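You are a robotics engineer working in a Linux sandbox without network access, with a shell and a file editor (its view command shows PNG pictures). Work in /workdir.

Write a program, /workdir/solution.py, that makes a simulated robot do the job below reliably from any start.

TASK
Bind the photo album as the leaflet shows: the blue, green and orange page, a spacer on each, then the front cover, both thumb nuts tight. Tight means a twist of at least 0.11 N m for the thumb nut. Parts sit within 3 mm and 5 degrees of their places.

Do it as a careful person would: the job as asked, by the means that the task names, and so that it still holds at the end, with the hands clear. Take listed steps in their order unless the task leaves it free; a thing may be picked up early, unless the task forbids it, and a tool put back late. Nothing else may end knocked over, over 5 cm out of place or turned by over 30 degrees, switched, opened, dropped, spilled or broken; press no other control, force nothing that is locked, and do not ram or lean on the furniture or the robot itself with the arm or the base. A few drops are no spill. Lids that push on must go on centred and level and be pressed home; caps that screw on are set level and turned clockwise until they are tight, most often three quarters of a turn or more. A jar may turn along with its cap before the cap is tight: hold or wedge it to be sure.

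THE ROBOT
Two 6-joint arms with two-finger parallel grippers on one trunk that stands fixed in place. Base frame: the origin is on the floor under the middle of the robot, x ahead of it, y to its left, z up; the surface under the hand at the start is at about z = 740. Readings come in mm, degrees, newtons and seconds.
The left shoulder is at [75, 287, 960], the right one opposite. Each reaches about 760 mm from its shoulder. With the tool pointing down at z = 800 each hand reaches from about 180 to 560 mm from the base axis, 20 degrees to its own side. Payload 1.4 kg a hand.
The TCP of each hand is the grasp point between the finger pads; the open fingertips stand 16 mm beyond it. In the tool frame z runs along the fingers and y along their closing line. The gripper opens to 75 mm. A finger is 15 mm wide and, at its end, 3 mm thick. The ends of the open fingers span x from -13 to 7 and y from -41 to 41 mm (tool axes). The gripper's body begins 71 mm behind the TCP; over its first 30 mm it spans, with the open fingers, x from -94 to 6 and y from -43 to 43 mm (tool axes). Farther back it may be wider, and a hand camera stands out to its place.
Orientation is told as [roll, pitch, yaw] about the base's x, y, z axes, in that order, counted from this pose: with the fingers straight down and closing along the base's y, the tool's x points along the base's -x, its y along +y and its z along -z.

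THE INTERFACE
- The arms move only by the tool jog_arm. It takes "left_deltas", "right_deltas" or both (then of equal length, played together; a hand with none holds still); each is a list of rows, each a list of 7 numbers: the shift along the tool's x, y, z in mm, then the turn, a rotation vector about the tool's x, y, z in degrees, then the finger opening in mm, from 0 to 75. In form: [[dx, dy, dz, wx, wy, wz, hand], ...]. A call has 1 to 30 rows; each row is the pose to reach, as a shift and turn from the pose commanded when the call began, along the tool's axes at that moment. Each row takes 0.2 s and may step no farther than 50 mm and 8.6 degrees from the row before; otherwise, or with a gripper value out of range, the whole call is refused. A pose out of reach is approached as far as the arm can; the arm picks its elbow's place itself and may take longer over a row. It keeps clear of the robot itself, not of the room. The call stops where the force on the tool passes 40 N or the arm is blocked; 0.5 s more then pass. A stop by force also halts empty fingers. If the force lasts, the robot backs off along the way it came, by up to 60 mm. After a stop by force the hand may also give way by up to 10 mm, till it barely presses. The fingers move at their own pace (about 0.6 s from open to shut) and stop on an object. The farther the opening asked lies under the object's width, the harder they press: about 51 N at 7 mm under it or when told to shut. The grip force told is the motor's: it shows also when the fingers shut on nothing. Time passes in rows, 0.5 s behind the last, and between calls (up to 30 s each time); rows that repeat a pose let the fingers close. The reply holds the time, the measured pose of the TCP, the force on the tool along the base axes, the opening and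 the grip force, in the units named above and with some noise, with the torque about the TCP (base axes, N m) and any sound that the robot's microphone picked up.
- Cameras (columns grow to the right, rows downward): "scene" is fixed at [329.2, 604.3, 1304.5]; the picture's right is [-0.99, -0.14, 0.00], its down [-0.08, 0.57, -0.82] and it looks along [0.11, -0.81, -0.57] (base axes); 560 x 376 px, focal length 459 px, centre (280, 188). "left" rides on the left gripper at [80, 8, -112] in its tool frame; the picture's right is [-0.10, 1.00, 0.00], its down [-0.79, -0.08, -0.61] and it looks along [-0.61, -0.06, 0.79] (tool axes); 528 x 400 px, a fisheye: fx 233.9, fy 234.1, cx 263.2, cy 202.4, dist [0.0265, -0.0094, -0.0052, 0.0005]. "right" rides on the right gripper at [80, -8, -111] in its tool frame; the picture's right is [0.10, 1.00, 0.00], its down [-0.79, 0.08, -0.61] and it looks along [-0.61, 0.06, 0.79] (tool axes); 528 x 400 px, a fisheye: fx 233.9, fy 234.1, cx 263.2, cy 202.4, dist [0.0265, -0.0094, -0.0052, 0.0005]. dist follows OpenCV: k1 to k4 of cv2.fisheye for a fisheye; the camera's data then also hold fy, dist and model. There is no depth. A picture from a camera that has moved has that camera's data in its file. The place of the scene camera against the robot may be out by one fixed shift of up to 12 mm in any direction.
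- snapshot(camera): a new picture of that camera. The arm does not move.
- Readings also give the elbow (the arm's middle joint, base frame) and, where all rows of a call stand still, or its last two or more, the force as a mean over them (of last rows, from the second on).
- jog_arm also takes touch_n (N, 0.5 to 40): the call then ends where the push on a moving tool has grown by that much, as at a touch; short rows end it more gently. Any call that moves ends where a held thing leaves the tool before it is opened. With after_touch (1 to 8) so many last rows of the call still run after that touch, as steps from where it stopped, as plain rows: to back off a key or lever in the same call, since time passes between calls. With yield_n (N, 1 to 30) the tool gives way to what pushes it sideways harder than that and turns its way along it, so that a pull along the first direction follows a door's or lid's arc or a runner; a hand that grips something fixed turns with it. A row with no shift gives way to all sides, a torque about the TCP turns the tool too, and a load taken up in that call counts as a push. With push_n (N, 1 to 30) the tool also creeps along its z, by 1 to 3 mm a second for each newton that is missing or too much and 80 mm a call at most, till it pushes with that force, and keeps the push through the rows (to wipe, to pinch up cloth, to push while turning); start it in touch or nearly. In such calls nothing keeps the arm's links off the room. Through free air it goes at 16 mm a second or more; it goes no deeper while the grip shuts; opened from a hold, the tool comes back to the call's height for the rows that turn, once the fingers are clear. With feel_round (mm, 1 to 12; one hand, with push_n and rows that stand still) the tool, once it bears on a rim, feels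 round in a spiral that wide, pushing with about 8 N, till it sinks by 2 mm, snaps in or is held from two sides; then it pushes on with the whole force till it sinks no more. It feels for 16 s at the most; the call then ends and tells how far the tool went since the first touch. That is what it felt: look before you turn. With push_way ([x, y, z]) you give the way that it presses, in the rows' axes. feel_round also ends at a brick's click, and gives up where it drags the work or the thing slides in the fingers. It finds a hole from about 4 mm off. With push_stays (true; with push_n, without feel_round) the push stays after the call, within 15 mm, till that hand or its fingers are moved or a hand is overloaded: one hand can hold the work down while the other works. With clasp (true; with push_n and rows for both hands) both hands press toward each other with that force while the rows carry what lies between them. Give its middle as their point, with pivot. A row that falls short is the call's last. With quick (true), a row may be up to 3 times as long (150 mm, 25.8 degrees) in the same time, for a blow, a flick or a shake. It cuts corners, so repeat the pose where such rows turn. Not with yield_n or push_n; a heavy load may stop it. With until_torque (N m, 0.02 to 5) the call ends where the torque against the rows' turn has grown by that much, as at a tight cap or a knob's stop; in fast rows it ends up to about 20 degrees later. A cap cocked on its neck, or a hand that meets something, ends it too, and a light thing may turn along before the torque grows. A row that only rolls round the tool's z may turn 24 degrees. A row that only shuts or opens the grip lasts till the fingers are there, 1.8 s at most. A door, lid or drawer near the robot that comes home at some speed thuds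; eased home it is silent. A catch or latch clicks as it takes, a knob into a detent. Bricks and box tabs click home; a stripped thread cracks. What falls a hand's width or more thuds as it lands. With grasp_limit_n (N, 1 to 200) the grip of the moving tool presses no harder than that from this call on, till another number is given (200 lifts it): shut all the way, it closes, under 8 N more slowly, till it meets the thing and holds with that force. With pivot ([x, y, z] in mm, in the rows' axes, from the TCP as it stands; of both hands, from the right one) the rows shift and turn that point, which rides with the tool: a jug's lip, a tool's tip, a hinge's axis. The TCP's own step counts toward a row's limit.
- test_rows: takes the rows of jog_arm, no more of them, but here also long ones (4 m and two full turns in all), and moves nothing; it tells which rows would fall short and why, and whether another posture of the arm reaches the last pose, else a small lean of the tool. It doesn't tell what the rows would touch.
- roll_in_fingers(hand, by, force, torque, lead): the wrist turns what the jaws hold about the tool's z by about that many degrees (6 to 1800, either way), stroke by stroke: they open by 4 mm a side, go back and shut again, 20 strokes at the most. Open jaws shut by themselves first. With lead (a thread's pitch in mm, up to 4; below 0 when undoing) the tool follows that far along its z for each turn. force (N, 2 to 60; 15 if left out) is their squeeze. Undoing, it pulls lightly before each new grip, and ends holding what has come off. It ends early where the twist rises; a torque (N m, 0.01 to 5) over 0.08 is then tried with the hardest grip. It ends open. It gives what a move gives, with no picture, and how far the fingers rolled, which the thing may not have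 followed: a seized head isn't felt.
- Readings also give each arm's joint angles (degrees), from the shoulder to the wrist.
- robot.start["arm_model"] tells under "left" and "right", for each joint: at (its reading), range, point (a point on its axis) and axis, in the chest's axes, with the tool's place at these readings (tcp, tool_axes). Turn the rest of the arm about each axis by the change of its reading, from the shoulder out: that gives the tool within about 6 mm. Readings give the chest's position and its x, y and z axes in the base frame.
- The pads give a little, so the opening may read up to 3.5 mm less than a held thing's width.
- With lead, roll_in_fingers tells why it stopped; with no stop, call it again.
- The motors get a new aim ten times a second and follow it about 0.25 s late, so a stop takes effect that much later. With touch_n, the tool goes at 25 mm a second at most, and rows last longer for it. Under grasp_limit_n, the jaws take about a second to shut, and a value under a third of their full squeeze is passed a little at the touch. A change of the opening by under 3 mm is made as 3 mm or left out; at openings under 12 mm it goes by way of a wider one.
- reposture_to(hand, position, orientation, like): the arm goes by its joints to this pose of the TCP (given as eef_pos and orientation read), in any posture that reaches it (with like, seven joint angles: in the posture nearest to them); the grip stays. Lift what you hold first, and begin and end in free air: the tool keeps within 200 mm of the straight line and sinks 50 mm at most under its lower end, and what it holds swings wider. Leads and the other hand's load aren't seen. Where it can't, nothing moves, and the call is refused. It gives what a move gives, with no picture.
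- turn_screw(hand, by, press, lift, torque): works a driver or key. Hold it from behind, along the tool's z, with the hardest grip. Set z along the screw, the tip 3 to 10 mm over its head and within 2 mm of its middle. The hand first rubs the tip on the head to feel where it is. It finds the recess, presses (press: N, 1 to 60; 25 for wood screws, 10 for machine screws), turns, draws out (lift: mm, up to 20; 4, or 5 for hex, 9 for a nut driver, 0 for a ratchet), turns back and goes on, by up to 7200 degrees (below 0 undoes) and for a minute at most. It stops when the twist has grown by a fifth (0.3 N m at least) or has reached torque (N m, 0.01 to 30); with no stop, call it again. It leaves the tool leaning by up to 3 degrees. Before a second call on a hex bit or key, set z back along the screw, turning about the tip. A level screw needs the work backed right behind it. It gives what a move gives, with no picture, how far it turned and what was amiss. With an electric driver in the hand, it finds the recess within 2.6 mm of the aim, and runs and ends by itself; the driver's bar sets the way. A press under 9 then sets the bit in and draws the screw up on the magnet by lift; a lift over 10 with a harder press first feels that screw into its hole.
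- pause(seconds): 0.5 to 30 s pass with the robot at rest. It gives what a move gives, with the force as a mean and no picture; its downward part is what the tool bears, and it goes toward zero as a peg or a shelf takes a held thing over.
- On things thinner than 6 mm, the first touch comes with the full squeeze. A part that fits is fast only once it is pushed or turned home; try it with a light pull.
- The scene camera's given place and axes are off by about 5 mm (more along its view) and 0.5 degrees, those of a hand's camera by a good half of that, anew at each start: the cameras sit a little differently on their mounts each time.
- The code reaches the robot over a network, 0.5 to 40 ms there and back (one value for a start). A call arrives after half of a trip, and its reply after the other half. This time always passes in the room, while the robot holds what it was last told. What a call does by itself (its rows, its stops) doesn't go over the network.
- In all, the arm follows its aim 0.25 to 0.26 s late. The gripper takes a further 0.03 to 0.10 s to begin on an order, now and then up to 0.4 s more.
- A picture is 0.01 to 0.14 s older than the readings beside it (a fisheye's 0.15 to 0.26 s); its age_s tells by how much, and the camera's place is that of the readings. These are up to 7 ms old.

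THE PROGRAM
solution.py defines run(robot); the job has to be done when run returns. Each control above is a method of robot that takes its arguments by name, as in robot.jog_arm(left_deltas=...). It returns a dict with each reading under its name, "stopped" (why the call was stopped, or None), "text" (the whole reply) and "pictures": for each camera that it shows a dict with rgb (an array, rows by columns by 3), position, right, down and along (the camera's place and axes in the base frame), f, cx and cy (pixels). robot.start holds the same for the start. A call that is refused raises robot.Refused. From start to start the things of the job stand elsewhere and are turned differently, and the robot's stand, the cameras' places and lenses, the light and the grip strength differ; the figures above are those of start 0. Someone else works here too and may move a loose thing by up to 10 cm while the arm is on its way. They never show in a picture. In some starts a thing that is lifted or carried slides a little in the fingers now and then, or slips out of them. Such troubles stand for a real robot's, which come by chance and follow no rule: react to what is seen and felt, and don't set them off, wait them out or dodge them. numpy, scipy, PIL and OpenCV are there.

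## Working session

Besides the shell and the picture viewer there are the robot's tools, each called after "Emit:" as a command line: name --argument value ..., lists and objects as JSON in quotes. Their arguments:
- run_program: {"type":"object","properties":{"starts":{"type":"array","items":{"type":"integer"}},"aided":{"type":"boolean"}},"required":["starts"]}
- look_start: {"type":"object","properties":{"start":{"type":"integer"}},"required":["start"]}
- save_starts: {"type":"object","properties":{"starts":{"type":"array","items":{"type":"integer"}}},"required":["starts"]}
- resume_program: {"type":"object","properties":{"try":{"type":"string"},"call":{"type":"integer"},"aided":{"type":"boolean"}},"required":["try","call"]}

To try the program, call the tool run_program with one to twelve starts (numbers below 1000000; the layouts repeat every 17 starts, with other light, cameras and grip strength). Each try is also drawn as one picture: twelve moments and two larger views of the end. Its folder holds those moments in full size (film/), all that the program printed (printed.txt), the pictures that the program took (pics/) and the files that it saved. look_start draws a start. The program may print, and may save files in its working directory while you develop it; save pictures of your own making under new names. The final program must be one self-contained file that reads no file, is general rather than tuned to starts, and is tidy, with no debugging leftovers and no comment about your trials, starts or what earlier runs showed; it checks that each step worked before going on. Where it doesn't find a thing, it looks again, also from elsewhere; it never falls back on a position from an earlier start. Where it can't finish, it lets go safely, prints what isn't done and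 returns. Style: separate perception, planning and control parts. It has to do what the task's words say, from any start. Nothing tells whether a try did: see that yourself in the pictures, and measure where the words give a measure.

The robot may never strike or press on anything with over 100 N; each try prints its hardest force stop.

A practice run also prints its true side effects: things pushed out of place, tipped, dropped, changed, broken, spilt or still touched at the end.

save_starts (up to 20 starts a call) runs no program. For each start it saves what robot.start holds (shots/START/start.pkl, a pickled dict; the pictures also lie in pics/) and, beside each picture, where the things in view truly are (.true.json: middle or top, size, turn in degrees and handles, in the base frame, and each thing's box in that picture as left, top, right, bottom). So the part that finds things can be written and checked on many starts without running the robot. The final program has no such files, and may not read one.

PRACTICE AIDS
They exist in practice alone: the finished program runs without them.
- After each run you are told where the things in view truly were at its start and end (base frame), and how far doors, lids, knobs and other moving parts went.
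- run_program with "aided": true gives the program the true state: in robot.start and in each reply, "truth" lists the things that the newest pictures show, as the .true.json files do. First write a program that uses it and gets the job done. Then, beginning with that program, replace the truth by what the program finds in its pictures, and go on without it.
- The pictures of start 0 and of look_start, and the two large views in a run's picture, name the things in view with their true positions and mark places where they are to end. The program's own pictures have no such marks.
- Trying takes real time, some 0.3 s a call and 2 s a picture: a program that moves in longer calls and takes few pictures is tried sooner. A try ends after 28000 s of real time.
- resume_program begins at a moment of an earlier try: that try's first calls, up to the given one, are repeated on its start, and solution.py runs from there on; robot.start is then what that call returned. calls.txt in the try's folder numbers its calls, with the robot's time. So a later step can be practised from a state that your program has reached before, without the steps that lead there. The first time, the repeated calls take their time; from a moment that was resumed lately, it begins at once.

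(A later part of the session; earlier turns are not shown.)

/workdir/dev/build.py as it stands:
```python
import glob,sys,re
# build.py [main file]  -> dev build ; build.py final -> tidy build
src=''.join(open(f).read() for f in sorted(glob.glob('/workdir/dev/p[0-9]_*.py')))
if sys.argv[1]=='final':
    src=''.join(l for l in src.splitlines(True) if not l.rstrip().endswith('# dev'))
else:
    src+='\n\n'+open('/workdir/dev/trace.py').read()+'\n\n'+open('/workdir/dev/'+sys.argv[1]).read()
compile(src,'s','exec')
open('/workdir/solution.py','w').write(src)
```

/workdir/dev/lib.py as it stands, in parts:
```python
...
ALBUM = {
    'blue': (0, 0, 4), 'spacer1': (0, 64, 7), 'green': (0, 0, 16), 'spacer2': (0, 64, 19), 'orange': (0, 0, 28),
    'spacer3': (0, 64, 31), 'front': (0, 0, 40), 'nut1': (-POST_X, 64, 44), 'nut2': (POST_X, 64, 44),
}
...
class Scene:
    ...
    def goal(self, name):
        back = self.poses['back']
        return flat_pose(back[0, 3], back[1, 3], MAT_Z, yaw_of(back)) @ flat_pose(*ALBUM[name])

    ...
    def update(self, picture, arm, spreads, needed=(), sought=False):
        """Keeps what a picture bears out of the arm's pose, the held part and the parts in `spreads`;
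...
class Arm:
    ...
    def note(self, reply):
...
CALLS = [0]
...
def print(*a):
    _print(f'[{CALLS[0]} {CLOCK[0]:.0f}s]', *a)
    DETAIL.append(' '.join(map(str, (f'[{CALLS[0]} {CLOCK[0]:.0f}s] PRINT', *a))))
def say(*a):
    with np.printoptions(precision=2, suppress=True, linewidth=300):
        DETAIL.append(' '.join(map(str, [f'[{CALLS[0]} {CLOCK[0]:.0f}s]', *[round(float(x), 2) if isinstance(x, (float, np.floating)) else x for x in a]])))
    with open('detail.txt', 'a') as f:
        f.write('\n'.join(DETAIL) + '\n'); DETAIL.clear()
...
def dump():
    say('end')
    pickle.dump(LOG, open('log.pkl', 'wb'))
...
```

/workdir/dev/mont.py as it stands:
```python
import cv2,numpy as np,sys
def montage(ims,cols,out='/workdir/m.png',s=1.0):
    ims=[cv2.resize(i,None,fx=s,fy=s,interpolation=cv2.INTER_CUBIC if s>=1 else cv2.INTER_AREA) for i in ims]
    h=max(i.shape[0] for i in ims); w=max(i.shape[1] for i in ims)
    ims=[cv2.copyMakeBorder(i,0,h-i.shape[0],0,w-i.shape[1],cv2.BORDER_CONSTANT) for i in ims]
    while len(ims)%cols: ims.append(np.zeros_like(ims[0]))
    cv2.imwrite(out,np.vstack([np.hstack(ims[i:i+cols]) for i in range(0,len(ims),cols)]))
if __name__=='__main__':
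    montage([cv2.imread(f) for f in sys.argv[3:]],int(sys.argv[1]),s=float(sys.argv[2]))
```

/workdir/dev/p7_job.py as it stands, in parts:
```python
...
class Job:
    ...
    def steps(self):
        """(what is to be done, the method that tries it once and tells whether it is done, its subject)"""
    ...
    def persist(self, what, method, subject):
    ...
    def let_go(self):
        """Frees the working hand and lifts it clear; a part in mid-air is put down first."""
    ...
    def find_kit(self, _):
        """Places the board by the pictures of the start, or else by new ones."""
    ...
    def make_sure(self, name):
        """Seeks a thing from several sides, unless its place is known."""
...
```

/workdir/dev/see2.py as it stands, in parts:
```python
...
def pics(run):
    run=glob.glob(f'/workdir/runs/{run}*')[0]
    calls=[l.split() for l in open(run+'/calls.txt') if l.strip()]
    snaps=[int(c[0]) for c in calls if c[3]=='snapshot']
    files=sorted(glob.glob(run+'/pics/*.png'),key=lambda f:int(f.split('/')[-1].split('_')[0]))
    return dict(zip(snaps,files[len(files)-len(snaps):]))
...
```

Emit:
run_program --starts '[600,601,602,603,604,605,606,607,608,609,610,611]'

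```text
start 600: the program ran to its end; ended at 792 s after 347 calls; force stops 0; side effects: none; picture: runs/039_start600/film.png
truly, at the start (base frame, mm): album page middle [562.0, -70.0, 762.0], turned -90.0 degrees; album spacer middle [414.0, -205.0, 753.0], turned -90.0 degrees; album page middle [562.0, 135.0, 762.0], turned -90.0 degrees; album spacer middle [414.0, -255.0, 753.0], turned -90.0 degrees; album page middle [412.0, 135.0, 762.0], turned -90.0 degrees; album spacer middle [414.0, -305.0, 753.0], turned -90.0 degrees; front cover middle [562.0, -260.0, 763.0], turned -90.0 degrees; thumb nut middle [379.0, -365.0, 755.0], turned -90.0 degrees; thumb nut middle [439.0, -365.0, 755.0], turned -90.0 degrees; back cover middle [414.0, -70.0, 775.0], turned -90.0 degrees; photo album project board middle [484.0, -80.0, 748.0], turned -90.0 degrees; photo album leaflet middle [760.0, -101.0, 873.0], turned -93.0 degrees
truly, at the end (base frame, mm): album page middle [414.0, -71.0, 759.0], turned -91.0 degrees; album spacer middle [415.0, -6.0, 760.0], turned -91.0 degrees; album page middle [415.0, -71.0, 771.0], turned -91.0 degrees; album spacer middle [415.0, -7.0, 772.0], turned -91.0 degrees; album page middle [415.0, -70.0, 783.0], turned -91.0 degrees; album spacer middle [415.0, -6.0, 784.0], turned -91.0 degrees; front cover middle [415.0, -70.0, 796.0], turned -91.0 degrees; thumb nut middle [382.0, -6.0, 799.0], turned -105.0 degrees; thumb nut middle [448.0, -7.0, 799.0], turned -100.0 degrees; back cover middle [414.0, -70.0, 775.0], turned -91.0 degrees; yellow rainbow t-shirt middle [594.0, -599.0, 773.0], its own corners (two of the hem, then the upper outer ends) [[528.0, -602.0, 741.0], [584.0, -604.0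, 741.0], [622.0, -698.0, 741.0], [536.0, -521.0, 746.0]], the middle of its top edge [677.0, -605.0, 742.0], 20% lying open; photo album project board middle [484.0, -80.0, 748.0], turned -90.0 degrees
The album is bound.

start 601: the program ran to its end; ended at 784 s after 360 calls; force stops 0; side effects: none; picture: runs/039_start601/film.png
truly, at the start (base frame, mm): album page middle [462.0, 80.0, 762.0], turned -90.0 degrees; album spacer middle [314.0, -55.0, 753.0], turned -90.0 degrees; album page middle [462.0, 285.0, 762.0], turned -90.0 degrees; album spacer middle [314.0, -105.0, 753.0], turned -90.0 degrees; album page middle [312.0, 285.0, 762.0], turned -90.0 degrees; album spacer middle [314.0, -155.0, 753.0], turned -90.0 degrees; front cover middle [462.0, -110.0, 763.0], turned -90.0 degrees; thumb nut middle [279.0, -215.0, 755.0], turned -90.0 degrees; thumb nut middle [332.0, -207.0, 755.0], turned -136.0 degrees; back cover middle [314.0, 80.0, 775.0], turned -90.0 degrees; photo album project board middle [384.0, 70.0, 748.0], turned -90.0 degrees; photo album leaflet middle [643.0, -12.0, 873.0], turned -89.0 degrees; yellow rainbow t-shirt middle [494.0, -449.0, 773.0], its own corners (two of the hem, then the upper outer ends) [[428.0, -452.0, 741.0], [484.0, -454.0, 741.0], [522.0, -547.0, 741.0], [436.0, -371.0, 746.0]], the middle of its top edge [577.0, -455.0, 742.0], 20% lying open
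truly, at the end (base frame, mm): album page middle [314.0, 80.0, 759.0], turned -91.0 degrees; album spacer middle [315.0, 144.0, 760.0], turned -91.0 degrees; album page middle [314.0, 79.0, 771.0], turned -91.0 degrees; album spacer middle [316.0, 144.0, 772.0], turned -91.0 degrees; album page middle [313.0, 79.0, 783.0], turned -91.0 degrees; front cover middle [313.0, 80.0, 796.0], turned -91.0 degrees; thumb nut middle [282.0, 144.0, 799.0], turned -142.0 degrees; thumb nut middle [348.0, 143.0, 799.0], turned -145.0 degrees; yellow rainbow t-shirt middle [494.0, -449.0, 773.0], its own corners (two of the hem, then the upper outer ends) [[428.0, -452.0, 741.0], [484.0, -454.0, 741.0], [522.0, -547.0, 741.0], [436.0, -371.0, 746.0]], the middle of its top edge [577.0, -455.0, 742.0], 20% lying open; back cover middle [314.0, 80.0, 775.0], turned -91.0 degrees; photo album project board middle [384.0, 70.0, 748.0], turned -90.0 degrees
Trying to put on nut2: nut2 is not where it should be
The album is bound.

start 602: the program ran to its end; ended at 946 s after 419 calls; force stops 0; side effects: none; picture: runs/039_start602/film.png
truly, at the start (base frame, mm): album page middle [562.0, 130.0, 762.0], turned -90.0 degrees; album spacer middle [414.0, -5.0, 753.0], turned -90.0 degrees; album page middle [562.0, 335.0, 762.0], turned -90.0 degrees; album spacer middle [414.0, -55.0, 753.0], turned -90.0 degrees; album page middle [412.0, 335.0, 762.0], turned -90.0 degrees; album spacer middle [414.0, -105.0, 753.0], turned -90.0 degrees; front cover middle [562.0, -60.0, 763.0], turned -90.0 degrees; thumb nut middle [379.0, -165.0, 755.0], turned -90.0 degrees; thumb nut middle [439.0, -165.0, 755.0], turned -90.0 degrees; back cover middle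 [414.0, 130.0, 775.0], turned -90.0 degrees; photo album project board middle [484.0, 120.0, 748.0], turned -90.0 degrees; yellow rainbow t-shirt middle [594.0, -399.0, 773.0], its own corners (two of the hem, then the upper outer ends) [[528.0, -402.0, 741.0], [584.0, -404.0, 741.0], [622.0, -497.0, 741.0], [537.0, -321.0, 746.0]], the middle of its top edge [677.0, -405.0, 742.0], 20% lying open; photo album leaflet middle [754.0, 155.0, 873.0], turned -92.0 degrees
truly, at the end (base frame, mm): album page middle [414.0, 130.0, 759.0], turned -91.0 degrees; album page middle [414.0, 130.0, 771.0], turned -91.0 degrees; album page middle [414.0, 130.0, 783.0], turned -91.0 degrees; front cover middle [414.0, 129.0, 796.0], turned -90.0 degrees; thumb nut middle [382.0, 194.0, 799.0], turned -133.0 degrees; thumb nut middle [448.0, 194.0, 799.0], turned -130.0 degrees; back cover middle [414.0, 130.0, 775.0], turned -91.0 degrees; yellow rainbow t-shirt middle [594.0, -399.0, 773.0], its own corners (two of the hem, then the upper outer ends) [[528.0, -402.0, 741.0], [584.0, -404.0, 741.0], [622.0, -497.0, 741.0], [537.0, -321.0, 746.0]], the middle of its top edge [677.0, -405.0, 742.0], 20% lying open; photo album project board middle [484.0, 120.0, 748.0], turned -90.0 degrees
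Trying to put on front: front is not where it should be
The album is bound.

start 603: the program ran to its end; ended at 977 s after 432 calls; force stops 0; side effects: none; picture: runs/039_start603/film.png
truly, at the start (base frame, mm): album page middle [512.0, 80.0, 762.0], turned -90.0 degrees; album spacer middle [364.0, -55.0, 753.0], turned -90.0 degrees; album page middle [512.0, 285.0, 762.0], turned -90.0 degrees; album spacer middle [364.0, -105.0, 753.0], turned -90.0 degrees; album page middle [362.0, 285.0, 762.0], turned -90.0 degrees; album spacer middle [364.0, -155.0, 753.0], turned -90.0 degrees; front cover middle [505.0, -96.0, 763.0], turned 78.0 degrees; thumb nut middle [329.0, -215.0, 755.0], turned -90.0 degrees; thumb nut middle [389.0, -215.0, 755.0], turned -90.0 degrees; back cover middle [364.0, 80.0, 775.0], turned -90.0 degrees; photo album project board middle [434.0, 70.0, 748.0], turned -90.0 degrees; yellow rainbow t-shirt middle [544.0, -449.0, 773.0], its own corners (two of the hem, then the upper outer ends) [[478.0, -452.0, 741.0], [534.0, -454.0, 741.0], [572.0, -547.0, 741.0], [487.0, -371.0, 746.0]], the middle of its top edge [627.0, -455.0, 742.0], 20% lying open; photo album leaflet middle [721.0, 115.0, 873.0], turned -90.0 degrees
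truly, at the end (base frame, mm): album page middle [365.0, 79.0, 759.0], turned -91.0 degrees; album spacer middle [365.0, 143.0, 760.0], turned -91.0 degrees; album page middle [365.0, 79.0, 771.0], turned -91.0 degrees; album spacer middle [366.0, 143.0, 772.0], turned -91.0 degrees; album page middle [364.0, 79.0, 783.0], turned -91.0 degrees; front cover middle [364.0, 80.0, 796.0], turned -91.0 degrees; thumb nut middle [332.0, 144.0, 799.0], turned -153.0 degrees; thumb nut middle [398.0, 144.0, 799.0], turned -66.0 degrees; yellow rainbow t-shirt middle [544.0, -449.0, 773.0], its own corners (two of the hem, then the upper outer ends) [[478.0, -452.0, 741.0], [534.0, -454.0, 741.0], [572.0, -547.0, 741.0], [487.0, -371.0, 746.0]], the middle of its top edge [627.0, -455.0, 742.0], 20% lying open; back cover middle [364.0, 80.0, 775.0], turned -91.0 degrees; photo album project board middle [434.0, 70.0, 748.0], turned -90.0 degrees
Trying to put on spacer3: the right arm stopped in row 8 (right hand): the held thing left the tool; the commanded pose is now the measured one
Trying to put on nut1: the right arm stopped in row 24 (right hand): the held thing left the tool; the commanded pose is now the measured one
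Trying to put on nut2: nut2 is not where it should be
The album is bound.

start 604: the program ran to its end; ended at 1049 s after 461 calls; force stops 0; side effects: none; picture: runs/039_start604/film.png
truly, at the start (base frame, mm): album page middle [562.0, 80.0, 762.0], turned -90.0 degrees; album spacer middle [414.0, -55.0, 753.0], turned -90.0 degrees; album page middle [562.0, 285.0, 762.0], turned -90.0 degrees; album spacer middle [414.0, -105.0, 753.0], turned -90.0 degrees; album page middle [412.0, 285.0, 762.0], turned -90.0 degrees; album spacer middle [414.0, -155.0, 753.0], turned -90.0 degrees; front cover middle [562.0, -110.0, 763.0], turned -90.0 degrees; thumb nut middle [387.0, -205.0, 755.0], turned 149.0 degrees; thumb nut middle [439.0, -215.0, 755.0], turned -90.0 degrees; back cover middle [414.0, 80.0, 775.0], turned -90.0 degrees; photo album project board middle [484.0, 70.0, 748.0], turned -90.0 degrees; yellow rainbow t-shirt middle [594.0, -449.0, 773.0], its own corners (two of the hem, then the upper outer ends) [[528.0, -452.0, 741.0], [584.0, -454.0, 741.0], [622.0, -548.0, 741.0], [536.0, -371.0, 746.0]], the middle of its top edge [677.0, -455.0, 742.0], 20% lying open
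truly, at the end (base frame, mm): album page middle [414.0, 80.0, 759.0], turned -90.0 degrees; album spacer middle [415.0, 144.0, 760.0], turned -91.0 degrees; album page middle [414.0, 80.0, 771.0], turned -90.0 degrees; album spacer middle [415.0, 144.0, 772.0], turned -91.0 degrees; album page middle [413.0, 80.0, 783.0], turned -91.0 degrees; album spacer middle [415.0, 144.0, 784.0], turned -91.0 degrees; front cover middle [414.0, 80.0, 796.0], turned -91.0 degrees; thumb nut middle [382.0, 144.0, 799.0], turned 107.0 degrees; thumb nut middle [448.0, 143.0, 799.0], turned -161.0 degrees; yellow rainbow t-shirt middle [594.0, -449.0, 773.0], its own corners (two of the hem, then the upper outer ends) [[528.0, -452.0, 741.0], [584.0, -454.0, 741.0], [622.0, -548.0, 741.0], [536.0, -371.0, 746.0]], the middle of its top edge [677.0, -455.0, 742.0], 20% lying open; back cover middle [414.0, 80.0, 775.0], turned -91.0 degrees
Trying to put on spacer3: the left arm stopped in row 11 (left hand): the held thing left the tool; the commanded pose is now the measured one
Trying to put on front: the right arm stopped in row 7 (right hand): the held thing left the tool; the commanded pose is now the measured one
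Trying to put on nut2: the left arm stopped in row 10 (left hand): the held thing left the tool; the commanded pose is now the measured one
The album is bound.

start 605: the program ran to its end; ended at 815 s after 369 calls; force stops 0; side effects: none; picture: runs/039_start605/film.png
truly, at the start (base frame, mm): album page middle [562.0, -70.0, 762.0], turned -90.0 degrees; album spacer middle [414.0, -205.0, 753.0], turned -90.0 degrees; album page middle [562.0, 135.0, 762.0], turned -90.0 degrees; album spacer middle [414.0, -255.0, 753.0], turned -90.0 degrees; album page middle [412.0, 135.0, 762.0], turned -90.0 degrees; album spacer middle [414.0, -305.0, 753.0], turned -90.0 degrees; front cover middle [562.0, -260.0, 763.0], turned -90.0 degrees; thumb nut middle [379.0, -365.0, 755.0], turned -90.0 degrees; thumb nut middle [439.0, -365.0, 755.0], turned -90.0 degrees; back cover middle [414.0, -70.0, 775.0], turned -90.0 degrees; photo album project board middle [484.0, -80.0, 748.0], turned -90.0 degrees
truly, at the end (base frame, mm): album page middle [415.0, -70.0, 759.0], turned -91.0 degrees; album spacer middle [415.0, -6.0, 760.0], turned -91.0 degrees; album page middle [414.0, -70.0, 771.0], turned -91.0 degrees; album spacer middle [415.0, -6.0, 772.0], turned -91.0 degrees; album page middle [414.0, -70.0, 783.0], turned -91.0 degrees; album spacer middle [415.0, -6.0, 784.0], turned -91.0 degrees; front cover middle [415.0, -70.0, 796.0], turned -90.0 degrees; thumb nut middle [382.0, -6.0, 799.0], turned -102.0 degrees; thumb nut middle [448.0, -6.0, 799.0], turned -105.0 degrees; back cover middle [414.0, -70.0, 775.0], turned -91.0 degrees; yellow rainbow t-shirt middle [594.0, -599.0, 773.0], its own corners (two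 of the hem, then the upper outer ends) [[528.0, -602.0, 741.0], [584.0, -604.0, 741.0], [622.0, -698.0, 741.0], [536.0, -521.0, 746.0]], the middle of its top edge [677.0, -605.0, 742.0], 20% lying open
The album is bound.

start 606: the program ran to its end; ended at 1028 s after 418 calls; force stops 0; side effects: none; picture: runs/039_start606/film.png
truly, at the start (base frame, mm): album page middle [512.0, -20.0, 762.0], turned -90.0 degrees; album spacer middle [364.0, -155.0, 753.0], turned -90.0 degrees; album page middle [512.0, 185.0, 762.0], turned -90.0 degrees; album spacer middle [364.0, -205.0, 753.0], turned -90.0 degrees; album page middle [362.0, 185.0, 762.0], turned -90.0 degrees; album spacer middle [364.0, -255.0, 753.0], turned -90.0 degrees; front cover middle [512.0, -210.0, 763.0], turned -90.0 degrees; thumb nut middle [314.0, -332.0, 755.0], turned -165.0 degrees; thumb nut middle [403.0, -328.0, 755.0], turned -172.0 degrees; back cover middle [364.0, -20.0, 775.0], turned -90.0 degrees; photo album project board middle [434.0, -30.0, 748.0], turned -90.0 degrees; photo album leaflet middle [735.0, -22.0, 873.0], turned -89.0 degrees
truly, at the end (base frame, mm): album page middle [365.0, -22.0, 759.0], turned -90.0 degrees; album spacer middle [365.0, 43.0, 760.0], turned -90.0 degrees; album page middle [365.0, -20.0, 770.0], turned -90.0 degrees; album spacer middle [365.0, 43.0, 772.0], turned -90.0 degrees; album page middle [364.0, -21.0, 782.0], turned -90.0 degrees; album spacer middle [364.0, 43.0, 784.0], turned -90.0 degrees; front cover middle [365.0, -21.0, 795.0], turned -90.0 degrees; thumb nut middle [342.0, -329.0, 755.0], turned -20.0 degrees; thumb nut middle [404.0, -328.0, 755.0], turned -172.0 degrees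; yellow rainbow t-shirt middle [544.0, -549.0, 773.0], its own corners (two of the hem, then the upper outer ends) [[478.0, -552.0, 741.0], [534.0, -554.0, 741.0], [572.0, -648.0, 741.0], [486.0, -471.0, 746.0]], the middle of its top edge [627.0, -555.0, 742.0], 20% lying open; back cover middle [365.0, -21.0, 775.0], turned -90.0 degrees
Trying to put on orange: the left arm stopped in row 10 (left hand): the held thing left the tool; the commanded pose is now the measured one
Trying to put on front: the right arm stopped in row 9 (right hand): the held thing left the tool; the commanded pose is now the measured one
Trying to put on nut1: the right arm stopped in row 11 (right hand): the held thing left the tool; the commanded pose is now the measured one
Trying to put on nut1: nut1 lies another way up
Trying to put on nut1: the right hand has come down on something
Trying to put on nut1: the right hand has come down on something
Trying to put on nut1: the right hand has come down on something
Trying to put on nut1: the right hand has come down on something
Trying to put on nut1: the right hand has come down on something
Trying to put on nut1: the right hand has come down on something
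Trying to put on nut1: the right hand has come down on something
Trying to put on nut1: the fingers do not get round nut1
Trying to put on nut1: the fingers do not get round nut1
Trying to put on nut1: the right hand has come down on something
Trying to put on nut1: the fingers do not get round nut1
Trying to put on nut1: the fingers do not get round nut1
Trying to put on nut1: the fingers do not get round nut1
Not done: put on nut1, tighten nut1, put on nut2, tighten nut2, try nut1 once more

start 607: the program ran to its end; ended at 1184 s after 487 calls; force stops 0; side effects: none; picture: runs/039_start607/film.png
truly, at the start (base frame, mm): album page middle [562.0, -20.0, 762.0], turned -90.0 degrees; album spacer middle [414.0, -155.0, 753.0], turned -90.0 degrees; album page middle [562.0, 185.0, 762.0], turned -90.0 degrees; album spacer middle [414.0, -205.0, 753.0], turned -90.0 degrees; album page middle [412.0, 185.0, 762.0], turned -90.0 degrees; album spacer middle [414.0, -255.0, 753.0], turned -90.0 degrees; front cover middle [562.0, -210.0, 763.0], turned -90.0 degrees; thumb nut middle [379.0, -315.0, 755.0], turned -90.0 degrees; thumb nut middle [439.0, -315.0, 755.0], turned -90.0 degrees; back cover middle [414.0, -20.0, 775.0], turned -90.0 degrees; photo album project board middle [484.0, -30.0, 748.0], turned -90.0 degrees
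truly, at the end (base frame, mm): album page middle [415.0, -21.0, 759.0], turned -90.0 degrees; album spacer middle [415.0, 43.0, 760.0], turned -90.0 degrees; album page middle [415.0, -21.0, 771.0], turned -90.0 degrees; album spacer middle [415.0, 44.0, 772.0], turned -91.0 degrees; album page middle [415.0, -21.0, 783.0], turned -90.0 degrees; album spacer middle [416.0, 43.0, 784.0], turned -90.0 degrees; front cover middle [415.0, -21.0, 796.0], turned -90.0 degrees; thumb nut middle [382.0, 44.0, 799.0], turned -115.0 degrees; thumb nut middle [448.0, 43.0, 799.0], turned 66.0 degrees; yellow rainbow t-shirt middle [594.0, -549.0, 773.0], its own corners (two of the hem, then the upper outer ends) [[528.0, -552.0, 741.0], [584.0, -554.0, 741.0], [622.0, -648.0, 741.0], [536.0, -471.0, 746.0]], the middle of its top edge [677.0, -555.0, 742.0], 20% lying open
Trying to put on nut2: the left arm stopped in row 12 (left hand): the held thing left the tool; the commanded pose is now the measured one
Trying to put on nut2: nut2 lies another way up
The album is bound.

start 608: the program ran to its end; ended at 776 s after 361 calls; force stops 0; side effects: none; picture: runs/039_start608/film.png
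truly, at the start (base frame, mm): album page middle [462.0, 80.0, 762.0], turned -90.0 degrees; album spacer middle [314.0, -55.0, 753.0], turned -90.0 degrees; album page middle [462.0, 285.0, 762.0], turned -90.0 degrees; album spacer middle [314.0, -105.0, 753.0], turned -90.0 degrees; album page middle [312.0, 285.0, 762.0], turned -90.0 degrees; album spacer middle [314.0, -155.0, 753.0], turned -90.0 degrees; front cover middle [462.0, -110.0, 763.0], turned -90.0 degrees; thumb nut middle [302.0, -211.0, 755.0], turned 33.0 degrees; thumb nut middle [339.0, -215.0, 755.0], turned -90.0 degrees; back cover middle [314.0, 80.0, 775.0], turned -90.0 degrees; photo album project board middle [384.0, 70.0, 748.0], turned -90.0 degrees; photo album leaflet middle [663.0, 108.0, 873.0], turned -86.0 degrees
truly, at the end (base frame, mm): album page middle [313.0, 80.0, 759.0], turned -91.0 degrees; album spacer middle [315.0, 144.0, 760.0], turned -91.0 degrees; album page middle [314.0, 80.0, 771.0], turned -91.0 degrees; album spacer middle [315.0, 144.0, 772.0], turned -91.0 degrees; album page middle [314.0, 81.0, 783.0], turned -91.0 degrees; album spacer middle [315.0, 144.0, 784.0], turned -90.0 degrees; front cover middle [314.0, 80.0, 796.0], turned -91.0 degrees; thumb nut middle [282.0, 144.0, 799.0], turned 80.0 degrees; thumb nut middle [348.0, 144.0, 799.0], turned -137.0 degrees; yellow rainbow t-shirt middle [494.0, -449.0, 773.0], its own corners (two of the hem, then the upper outer ends) [[428.0, -452.0, 741.0], [484.0, -454.0, 741.0], [522.0, -547.0, 741.0], [436.0, -371.0, 746.0]], the middle of its top edge [577.0, -455.0, 742.0], 20% lying open; back cover middle [314.0, 80.0, 775.0], turned -91.0 degrees; photo album project board middle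 [384.0, 70.0, 748.0], turned -90.0 degrees
The album is bound.

start 609: the program ran to its end; ended at 817 s after 368 calls; force stops 0; side effects: none; picture: runs/039_start609/film.png
truly, at the start (base frame, mm): album page middle [462.0, 30.0, 762.0], turned -90.0 degrees; album spacer middle [314.0, -105.0, 753.0], turned -90.0 degrees; album page middle [462.0, 235.0, 762.0], turned -90.0 degrees; album spacer middle [314.0, -155.0, 753.0], turned -90.0 degrees; album page middle [312.0, 235.0, 762.0], turned -90.0 degrees; album spacer middle [314.0, -205.0, 753.0], turned -90.0 degrees; front cover middle [473.0, -173.0, 763.0], turned 65.0 degrees; thumb nut middle [279.0, -265.0, 755.0], turned -90.0 degrees; thumb nut middle [339.0, -265.0, 755.0], turned -90.0 degrees; back cover middle [314.0, 30.0, 775.0], turned -90.0 degrees; photo album project board middle [384.0, 20.0, 748.0], turned -90.0 degrees; photo album leaflet middle [671.0, 47.0, 873.0], turned -90.0 degrees
truly, at the end (base frame, mm): album page middle [315.0, 29.0, 759.0], turned -91.0 degrees; album spacer middle [316.0, 93.0, 760.0], turned -91.0 degrees; album page middle [315.0, 29.0, 771.0], turned -91.0 degrees; album spacer middle [316.0, 93.0, 772.0], turned -91.0 degrees; album page middle [314.0, 29.0, 783.0], turned -91.0 degrees; front cover middle [315.0, 30.0, 796.0], turned -91.0 degrees; thumb nut middle [282.0, 94.0, 799.0], turned -17.0 degrees; thumb nut middle [348.0, 93.0, 799.0], turned -71.0 degrees; yellow rainbow t-shirt middle [494.0, -499.0, 773.0], its own corners (two of the hem, then the upper outer ends) [[428.0, -502.0, 741.0], [484.0, -504.0, 741.0], [522.0, -597.0, 741.0], [437.0, -421.0, 746.0]], the middle of its top edge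 [577.0, -505.0, 742.0], 20% lying open; back cover middle [314.0, 30.0, 775.0], turned -91.0 degrees; photo album project board middle [384.0, 20.0, 748.0], turned -90.0 degrees
The album is bound.

start 610: the program ran to its end; ended at 913 s after 422 calls; force stops 0; side effects: none; picture: runs/039_start610/film.png
truly, at the start (base frame, mm): album page middle [512.0, 80.0, 762.0], turned -90.0 degrees; album spacer middle [364.0, -55.0, 753.0], turned -90.0 degrees; album page middle [512.0, 285.0, 762.0], turned -90.0 degrees; album spacer middle [364.0, -105.0, 753.0], turned -90.0 degrees; album page middle [362.0, 285.0, 762.0], turned -90.0 degrees; album spacer middle [364.0, -155.0, 753.0], turned -90.0 degrees; front cover middle [512.0, -110.0, 763.0], turned -90.0 degrees; thumb nut middle [319.0, -220.0, 755.0], turned -90.0 degrees; thumb nut middle [389.0, -215.0, 755.0], turned -90.0 degrees; back cover middle [364.0, 80.0, 775.0], turned -90.0 degrees; photo album project board middle [434.0, 70.0, 748.0], turned -90.0 degrees; photo album leaflet middle [706.0, 27.0, 873.0], turned -88.0 degrees
truly, at the end (base frame, mm): album page middle [365.0, 80.0, 759.0], turned -91.0 degrees; album spacer middle [365.0, 144.0, 760.0], turned -91.0 degrees; album page middle [364.0, 80.0, 771.0], turned -91.0 degrees; album spacer middle [366.0, 144.0, 772.0], turned -91.0 degrees; album page middle [364.0, 80.0, 783.0], turned -91.0 degrees; front cover middle [364.0, 80.0, 796.0], turned -91.0 degrees; thumb nut middle [332.0, 144.0, 799.0], turned -153.0 degrees; thumb nut middle [398.0, 144.0, 799.0], turned -145.0 degrees; yellow rainbow t-shirt middle [544.0, -449.0, 773.0], its own corners (two of the hem, then the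 upper outer ends) [[478.0, -452.0, 741.0], [534.0, -454.0, 741.0], [572.0, -548.0, 741.0], [486.0, -371.0, 746.0]], the middle of its top edge [627.0, -455.0, 742.0], 20% lying open; back cover middle [364.0, 80.0, 775.0], turned -91.0 degrees; photo album project board middle [434.0, 70.0, 748.0], turned -90.0 degrees
Trying to put on blue: the left arm stopped in row 8 (left hand): the held thing left the tool; the commanded pose is now the measured one
The album is bound.

start 611: the program ran to its end; ended at 806 s after 366 calls; force stops 0; side effects: none; picture: runs/039_start611/film.png
truly, at the start (base frame, mm): album page middle [462.0, 30.0, 762.0], turned -90.0 degrees; album spacer middle [314.0, -105.0, 753.0], turned -90.0 degrees; album page middle [462.0, 235.0, 762.0], turned -90.0 degrees; album spacer middle [314.0, -155.0, 753.0], turned -90.0 degrees; album page middle [312.0, 235.0, 762.0], turned -90.0 degrees; album spacer middle [314.0, -205.0, 753.0], turned -90.0 degrees; front cover middle [462.0, -160.0, 763.0], turned -90.0 degrees; thumb nut middle [296.0, -275.0, 755.0], turned -67.0 degrees; thumb nut middle [339.0, -265.0, 755.0], turned -90.0 degrees; back cover middle [314.0, 30.0, 775.0], turned -90.0 degrees; photo album project board middle [384.0, 20.0, 748.0], turned -90.0 degrees; photo album leaflet middle [655.0, 68.0, 873.0], turned -89.0 degrees
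truly, at the end (base frame, mm): album page middle [313.0, 30.0, 759.0], turned -91.0 degrees; album spacer middle [315.0, 94.0, 760.0], turned -91.0 degrees; album page middle [314.0, 30.0, 771.0], turned -91.0 degrees; album spacer middle [314.0, 94.0, 772.0], turned -91.0 degrees; album page middle [313.0, 29.0, 783.0], turned -91.0 degrees; front cover middle [313.0, 30.0, 796.0], turned -91.0 degrees; thumb nut middle [282.0, 94.0, 799.0], turned -68.0 degrees; thumb nut middle [348.0, 93.0, 799.0], turned -66.0 degrees; yellow rainbow t-shirt middle [494.0, -499.0, 773.0], its own corners (two of the hem, then the upper outer ends) [[428.0, -502.0, 741.0], [484.0, -504.0, 741.0], [522.0, -597.0, 741.0], [436.0, -421.0, 746.0]], the middle of its top edge [577.0, -505.0, 742.0], 20% lying open; back cover middle [314.0, 30.0, 775.0], turned -91.0 degrees
Trying to put on spacer3: spacer3 is not where it should be
Trying to put on nut1: nut1 lies another way up
The album is bound.
```

```bash
cd /workdir/dev; cat see2.py; cd /workdir/runs; grep -c . 039_start606/calls.txt; grep snapshot 039_start606/calls.txt | awk '$1>240{printf "%s(%d) ",$1,$2}'; echo; echo; grep snapshot 039_start611/calls.txt | awk '$1>190 && $1<270{printf "%s(%d) ",$1,$2}'
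```

```text
# see2.py RUN cols scale call call ...   (pictures by calls.txt numbers; works for final builds)
import sys,glob,json,cv2,numpy as np
sys.path.insert(0,'/workdir/dev')
from mont import montage
def pics(run):
    run=glob.glob(f'/workdir/runs/{run}*')[0]
    calls=[l.split() for l in open(run+'/calls.txt') if l.strip()]
    snaps=[int(c[0]) for c in calls if c[3]=='snapshot']
    files=sorted(glob.glob(run+'/pics/*.png'),key=lambda f:int(f.split('/')[-1].split('_')[0]))
    return dict(zip(snaps,files[len(files)-len(snaps):]))
if __name__=='__main__':
    P=pics(sys.argv[1]); ims=[]
    for c in sys.argv[4:]:
        im=cv2.imread(P[int(c)])[20:330,50:480].copy(); cv2.putText(im,c,(5,15),0,0.5,(0,255,255),1); ims.append(im)
    montage(ims,int(sys.argv[2]),s=float(sys.argv[3]))
418
242(522) 247(529) 249(543) 251(557) 253(574) 255(578) 260(603) 262(606) 264(610) 266(613) 272(637) 274(640) 276(643) 278(646) 284(670) 286(673) 288(676) 294(700) 296(703) 298(706) 300(709) 306(733) 308(737) 310(740) 312(743) 318(767) 320(771) 322(774) 328(798) 330(801) 332(804) 334(807) 340(831) 342(834) 344(838) 346(841) 348(844) 353(865) 355(869) 357(872) 359(875) 361(879) 363(882) 368(902) 370(906) 376(930) 378(933) 380(936) 382(939) 384(942) 389(963) 391(967) 393(970) 395(974) 397(977) 399(980) 404(1001) 406(1004) 408(1008) 410(1011) 412(1014) 414(1017) 

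191(392) 193(394) 196(397) 198(401) 200(430) 202(434) 204(437) 209(453) 211(456) 213(460) 217(471) 219(476) 221(480) 223(483) 227(490) 231(503) 233(506) 
```

View /workdir/runs/039_start606/film.png

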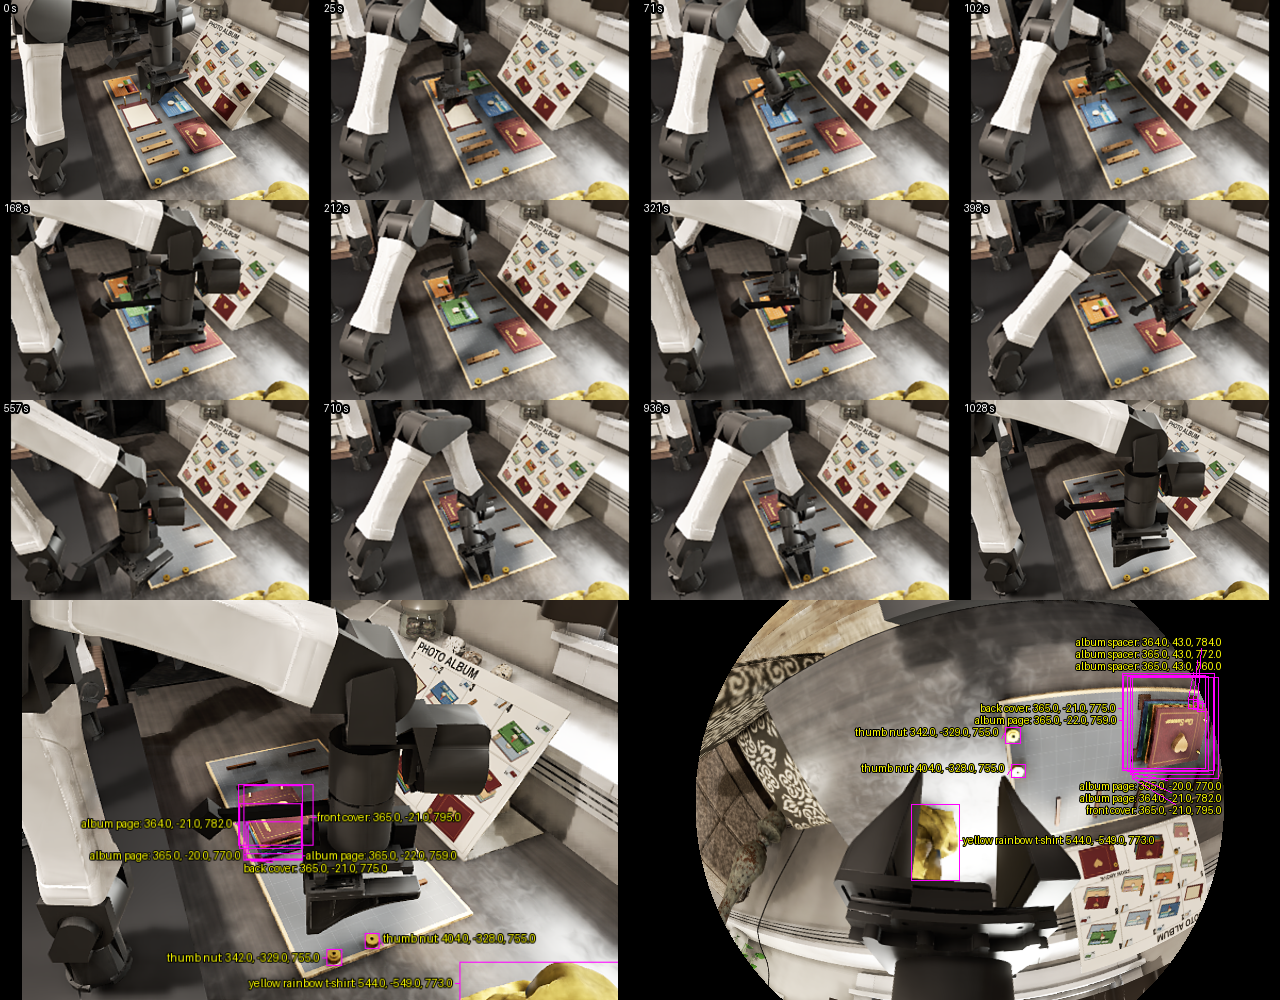

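```bash
cd /workdir/dev; python see2.py 039_start606 3 1 255 260 262 264 266 288 363 399 414; ls /workdir/runs/039_start606/film; python - <<'EOF'
import sys,json; sys.path.insert(0,'/workdir/dev')
from see2 import pics
import numpy as np
P=pics('039_start606')
for c in (255,260,262,264,266,272,274,276,278,353,355,357,359,361,363):
    d=json.load(open(P[c][:-4]+'.json')); print(c,np.round(d['position'],1),np.round(d['along'],2),np.round(d['right'],2))
EOF
```

```text
00_0s.png
01_25s.png
02_71s.png
03_102s.png
04_168s.png
05_212s.png
06_321s.png
07_398s.png
08_557s.png
09_710s.png
10_936s.png
11_1028s.png
255 [ 301.5 -414.2  869.5] [ 0.28  0.62 -0.73] [-0.89  0.45  0.03]
260 [ 355.2 -323.   928. ] [-0.09 -0.01 -1.  ] [-0.99 -0.05  0.09]
262 [ 355.2 -320.2  907.5] [-0.08 -0.01 -1.  ] [-1.   -0.06  0.08]
264 [ 355.  -320.9  907.2] [-0.09 -0.02 -1.  ] [-0.99 -0.05  0.09]
266 [ 353.6 -322.   907.3] [-0.09 -0.01 -1.  ] [-0.99 -0.05  0.09]
272 [ 354.1 -322.1  928.3] [-0.09 -0.   -1.  ] [-0.99 -0.05  0.09]
274 [ 354.8 -320.7  907.2] [-0.09 -0.02 -1.  ] [-0.99 -0.06  0.09]
276 [ 355.7 -322.2  907.6] [-0.09 -0.01 -1.  ] [-0.99 -0.05  0.09]
278 [ 355.1 -322.3  907.6] [-0.09 -0.01 -1.  ] [-0.99 -0.05  0.09]
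353 [ 354.9 -324.   924. ] [-0.09  0.01 -1.  ] [-0.99 -0.05  0.09]
355 [ 354.2 -323.9  930.2] [-0.09 -0.01 -1.  ] [-0.99 -0.05  0.09]
357 [ 357.7 -320.1  907.5] [-0.09 -0.02 -1.  ] [-0.99 -0.06  0.09]
359 [ 354.4 -321.6  907.3] [-0.09 -0.01 -1.  ] [-0.99 -0.05  0.09]
361 [ 356.4 -321.7  907.5] [-0.09 -0.01 -1.  ] [-0.99 -0.05  0.09]
363 [ 354.9 -322.9  907.4] [-0.09 -0.01 -1.  ] [-0.99 -0.06  0.09]
```

View /workdir/m.png

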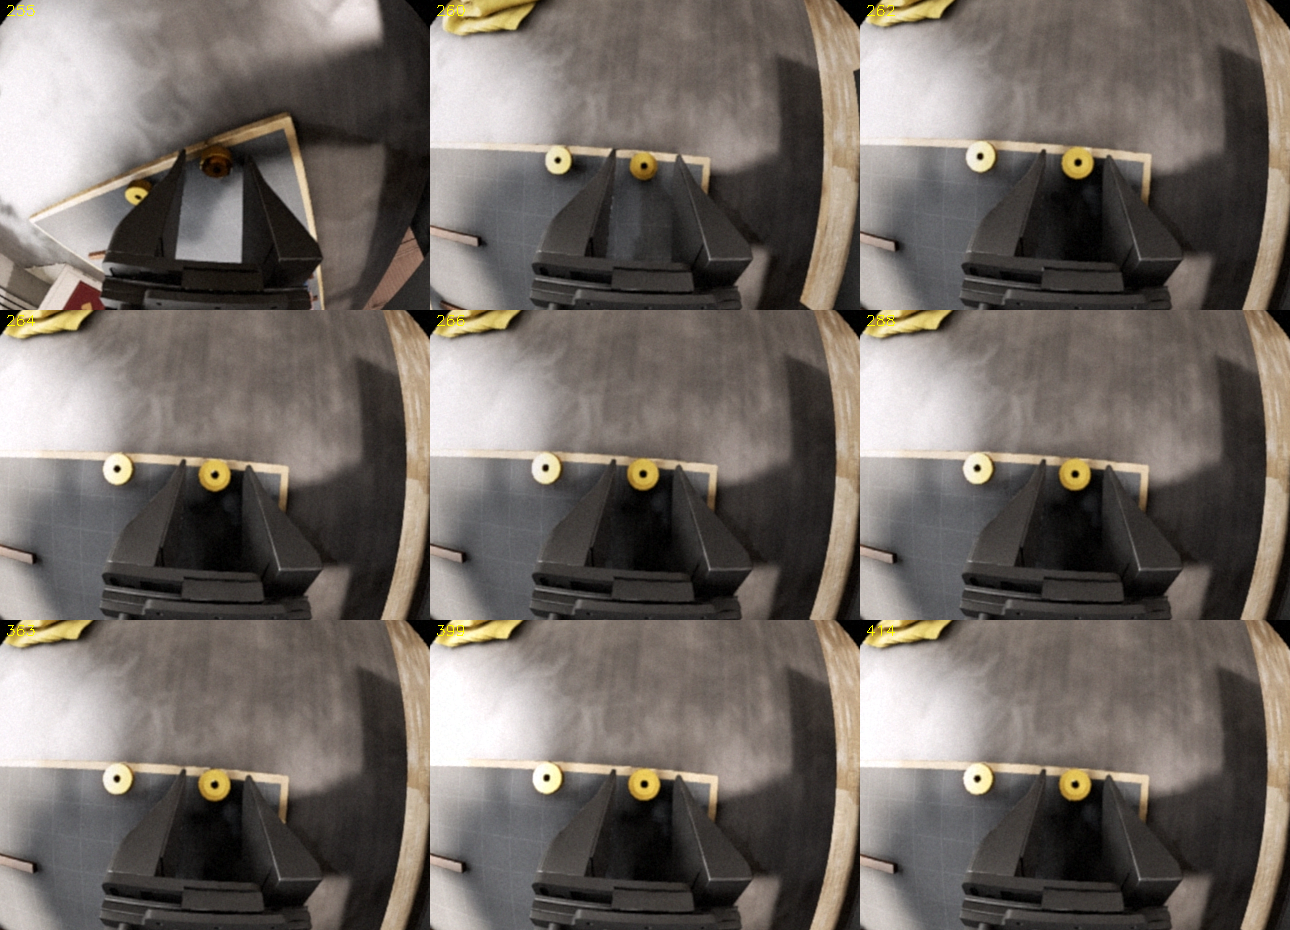

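```bash
cd /workdir/dev; grep snapshot ../runs/039_start611/calls.txt | awk '$1>150 && $1<235{printf "%s(%d) ",$1,$2}'; python see2.py 039_start611 3 1 198 200 202 204 209 211 213 217 219
```

```text
152(300) 157(307) 159(322) 161(325) 163(327) 166(335) 168(340) 170(343) 173(346) 176(350) 178(354) 180(371) 182(375) 184(376) 187(385) 189(389) 191(392) 193(394) 196(397) 198(401) 200(430) 202(434) 204(437) 209(453) 211(456) 213(460) 217(471) 219(476) 221(480) 223(483) 227(490) 231(503) 233(506) 
```

View /workdir/m.png

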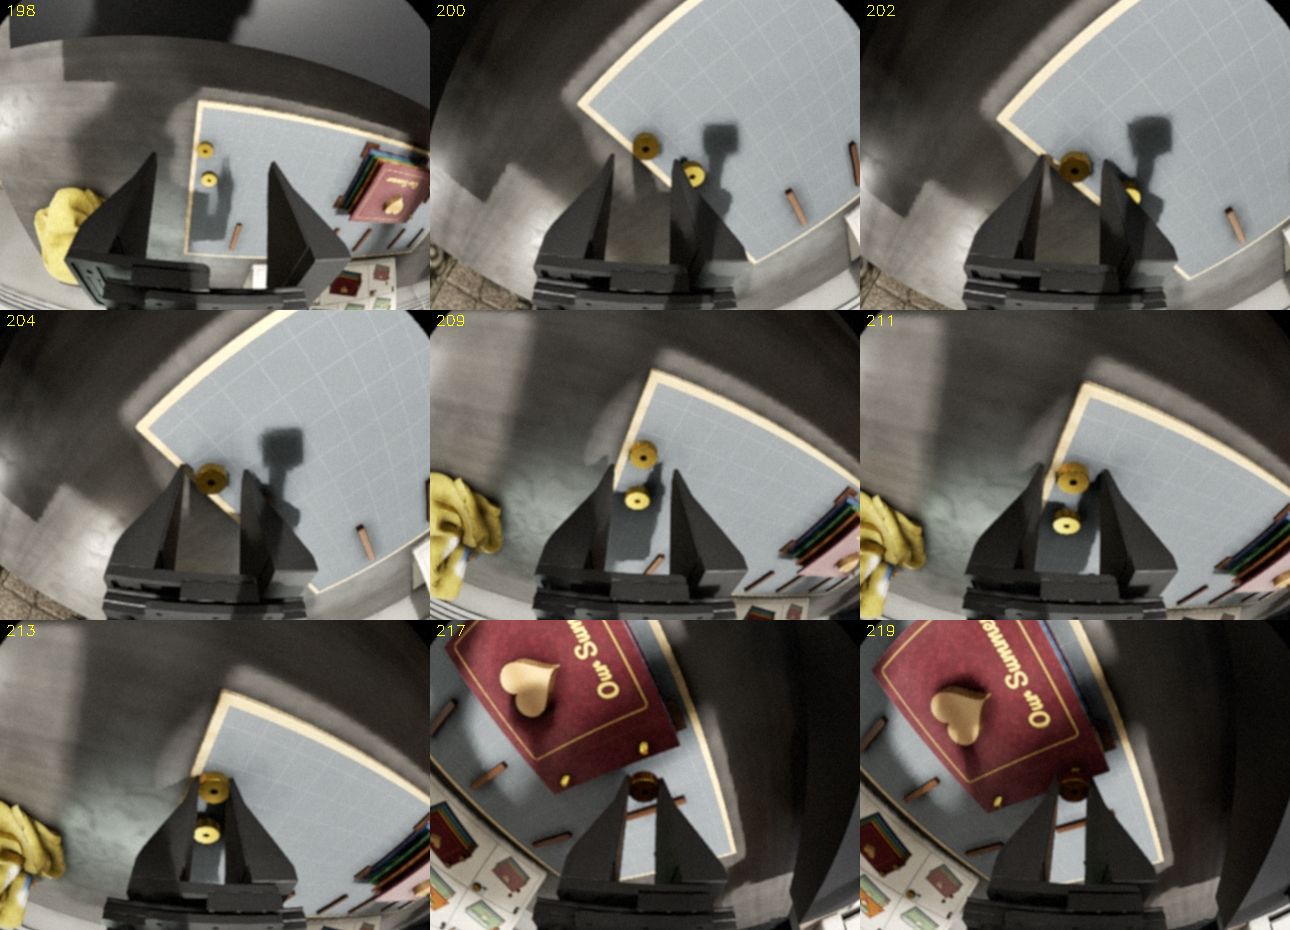

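Emit:
save_starts --starts '[606]'

```text
shots/606: start.pkl, pics/000_scene.true.json, pics/000_right.true.json, pics/000_left.true.json
```

```bash
cd /workdir/dev; sed -n '240,250p' ../runs/039_start606/calls.txt | tr '\n' ';'; cat > x15.py <<'EOF'
TRIES = 4
def run(robot):
    try:
        now = robot.start
        class Proxy:
            start = pickle.load(open('/workdir/shots/606/start.pkl', 'rb'))
            def __getattr__(self, name): return getattr(robot, name)
        job = Job(Proxy()); scene = job.scene; CALLS[0] = 243
        say('stopped', now['stopped'])
        job.find_kit(None)
        left, right = job.arms
        for a in job.arms: a.note(now); a.aim = a.joints
        left.parked, right.grip, job.arm = True, 0.0, right
        scene.stacked = list(ALBUM)[:7]; scene.poses.update({n: scene.goal(n) for n in scene.stacked}); scene.unsure = {'nut1', 'nut2'}
        job.let_go()
        for a in (left, right): job.persist('calibrate', job.calibrate, a)
        job.make_sure('nut2')
        Job.ATTEMPTS = TRIES
        job.run(job.steps()[10:])
    except Exception:
        say(traceback.format_exc()); print('crash')
    finally:
        dump()
EOF
python build.py x15.py
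```

```text
240 518.6 s snapshot;241 522.6 s jog_arm;242 522.6 s snapshot;243 525.5 s jog_arm;244 526.4 s jog_arm;245 527.5 s jog_arm;246 529.7 s jog_arm;247 529.7 s snapshot;248 543.8 s jog_arm;249 543.8 s snapshot;250 557.0 s jog_arm;
```

Emit:
resume_program --try "039_start606" --call 243

```text
start 606: the program ran to its end; ended at 697 s after 68 calls; force stops 0; side effects: none; picture: runs/041_start606/film.png
truly, at the start (base frame, mm): album page middle [512.0, -20.0, 762.0], turned -90.0 degrees; album spacer middle [364.0, -155.0, 753.0], turned -90.0 degrees; album page middle [512.0, 185.0, 762.0], turned -90.0 degrees; album spacer middle [364.0, -205.0, 753.0], turned -90.0 degrees; album page middle [362.0, 185.0, 762.0], turned -90.0 degrees; album spacer middle [364.0, -255.0, 753.0], turned -90.0 degrees; front cover middle [512.0, -210.0, 763.0], turned -90.0 degrees; thumb nut middle [314.0, -332.0, 755.0], turned -165.0 degrees; thumb nut middle [403.0, -328.0, 755.0], turned -172.0 degrees; back cover middle [364.0, -20.0, 775.0], turned -90.0 degrees; photo album project board middle [434.0, -30.0, 748.0], turned -90.0 degrees; photo album leaflet middle [735.0, -22.0, 873.0], turned -89.0 degrees
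truly, at the end (base frame, mm): album page middle [364.0, -21.0, 759.0], turned -90.0 degrees; album spacer middle [365.0, 43.0, 760.0], turned -90.0 degrees; album page middle [365.0, -20.0, 770.0], turned -90.0 degrees; album spacer middle [364.0, 44.0, 772.0], turned -90.0 degrees; album page middle [363.0, -20.0, 782.0], turned -90.0 degrees; album spacer middle [364.0, 43.0, 784.0], turned -90.0 degrees; front cover middle [365.0, -21.0, 795.0], turned -90.0 degrees; thumb nut middle [342.0, -329.0, 755.0], turned -20.0 degrees; thumb nut middle [403.0, -328.0, 755.0], turned -172.0 degrees; yellow rainbow t-shirt middle [544.0, -549.0, 773.0], its own corners (two of the hem, then the upper outer ends) [[478.0, -552.0, 741.0], [534.0, -554.0, 741.0], [572.0, -648.0, 741.0], [486.0, -471.0, 746.0]], the middle of its top edge [627.0, -555.0, 742.0], 20% lying open; back cover middle [364.0, -21.0, 775.0], turned -90.0 degrees
[275 593s] Trying to put on nut1: nut1 lies another way up
[289 630s] Trying to put on nut1: the fingers do not get round nut1
[299 661s] Trying to put on nut1: the right hand has come down on something
[307 686s] Trying to put on nut1: the right hand has come down on something
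[311 697s] Not done: put on nut1, tighten nut1, put on nut2, tighten nut2, try nut1 once more
```

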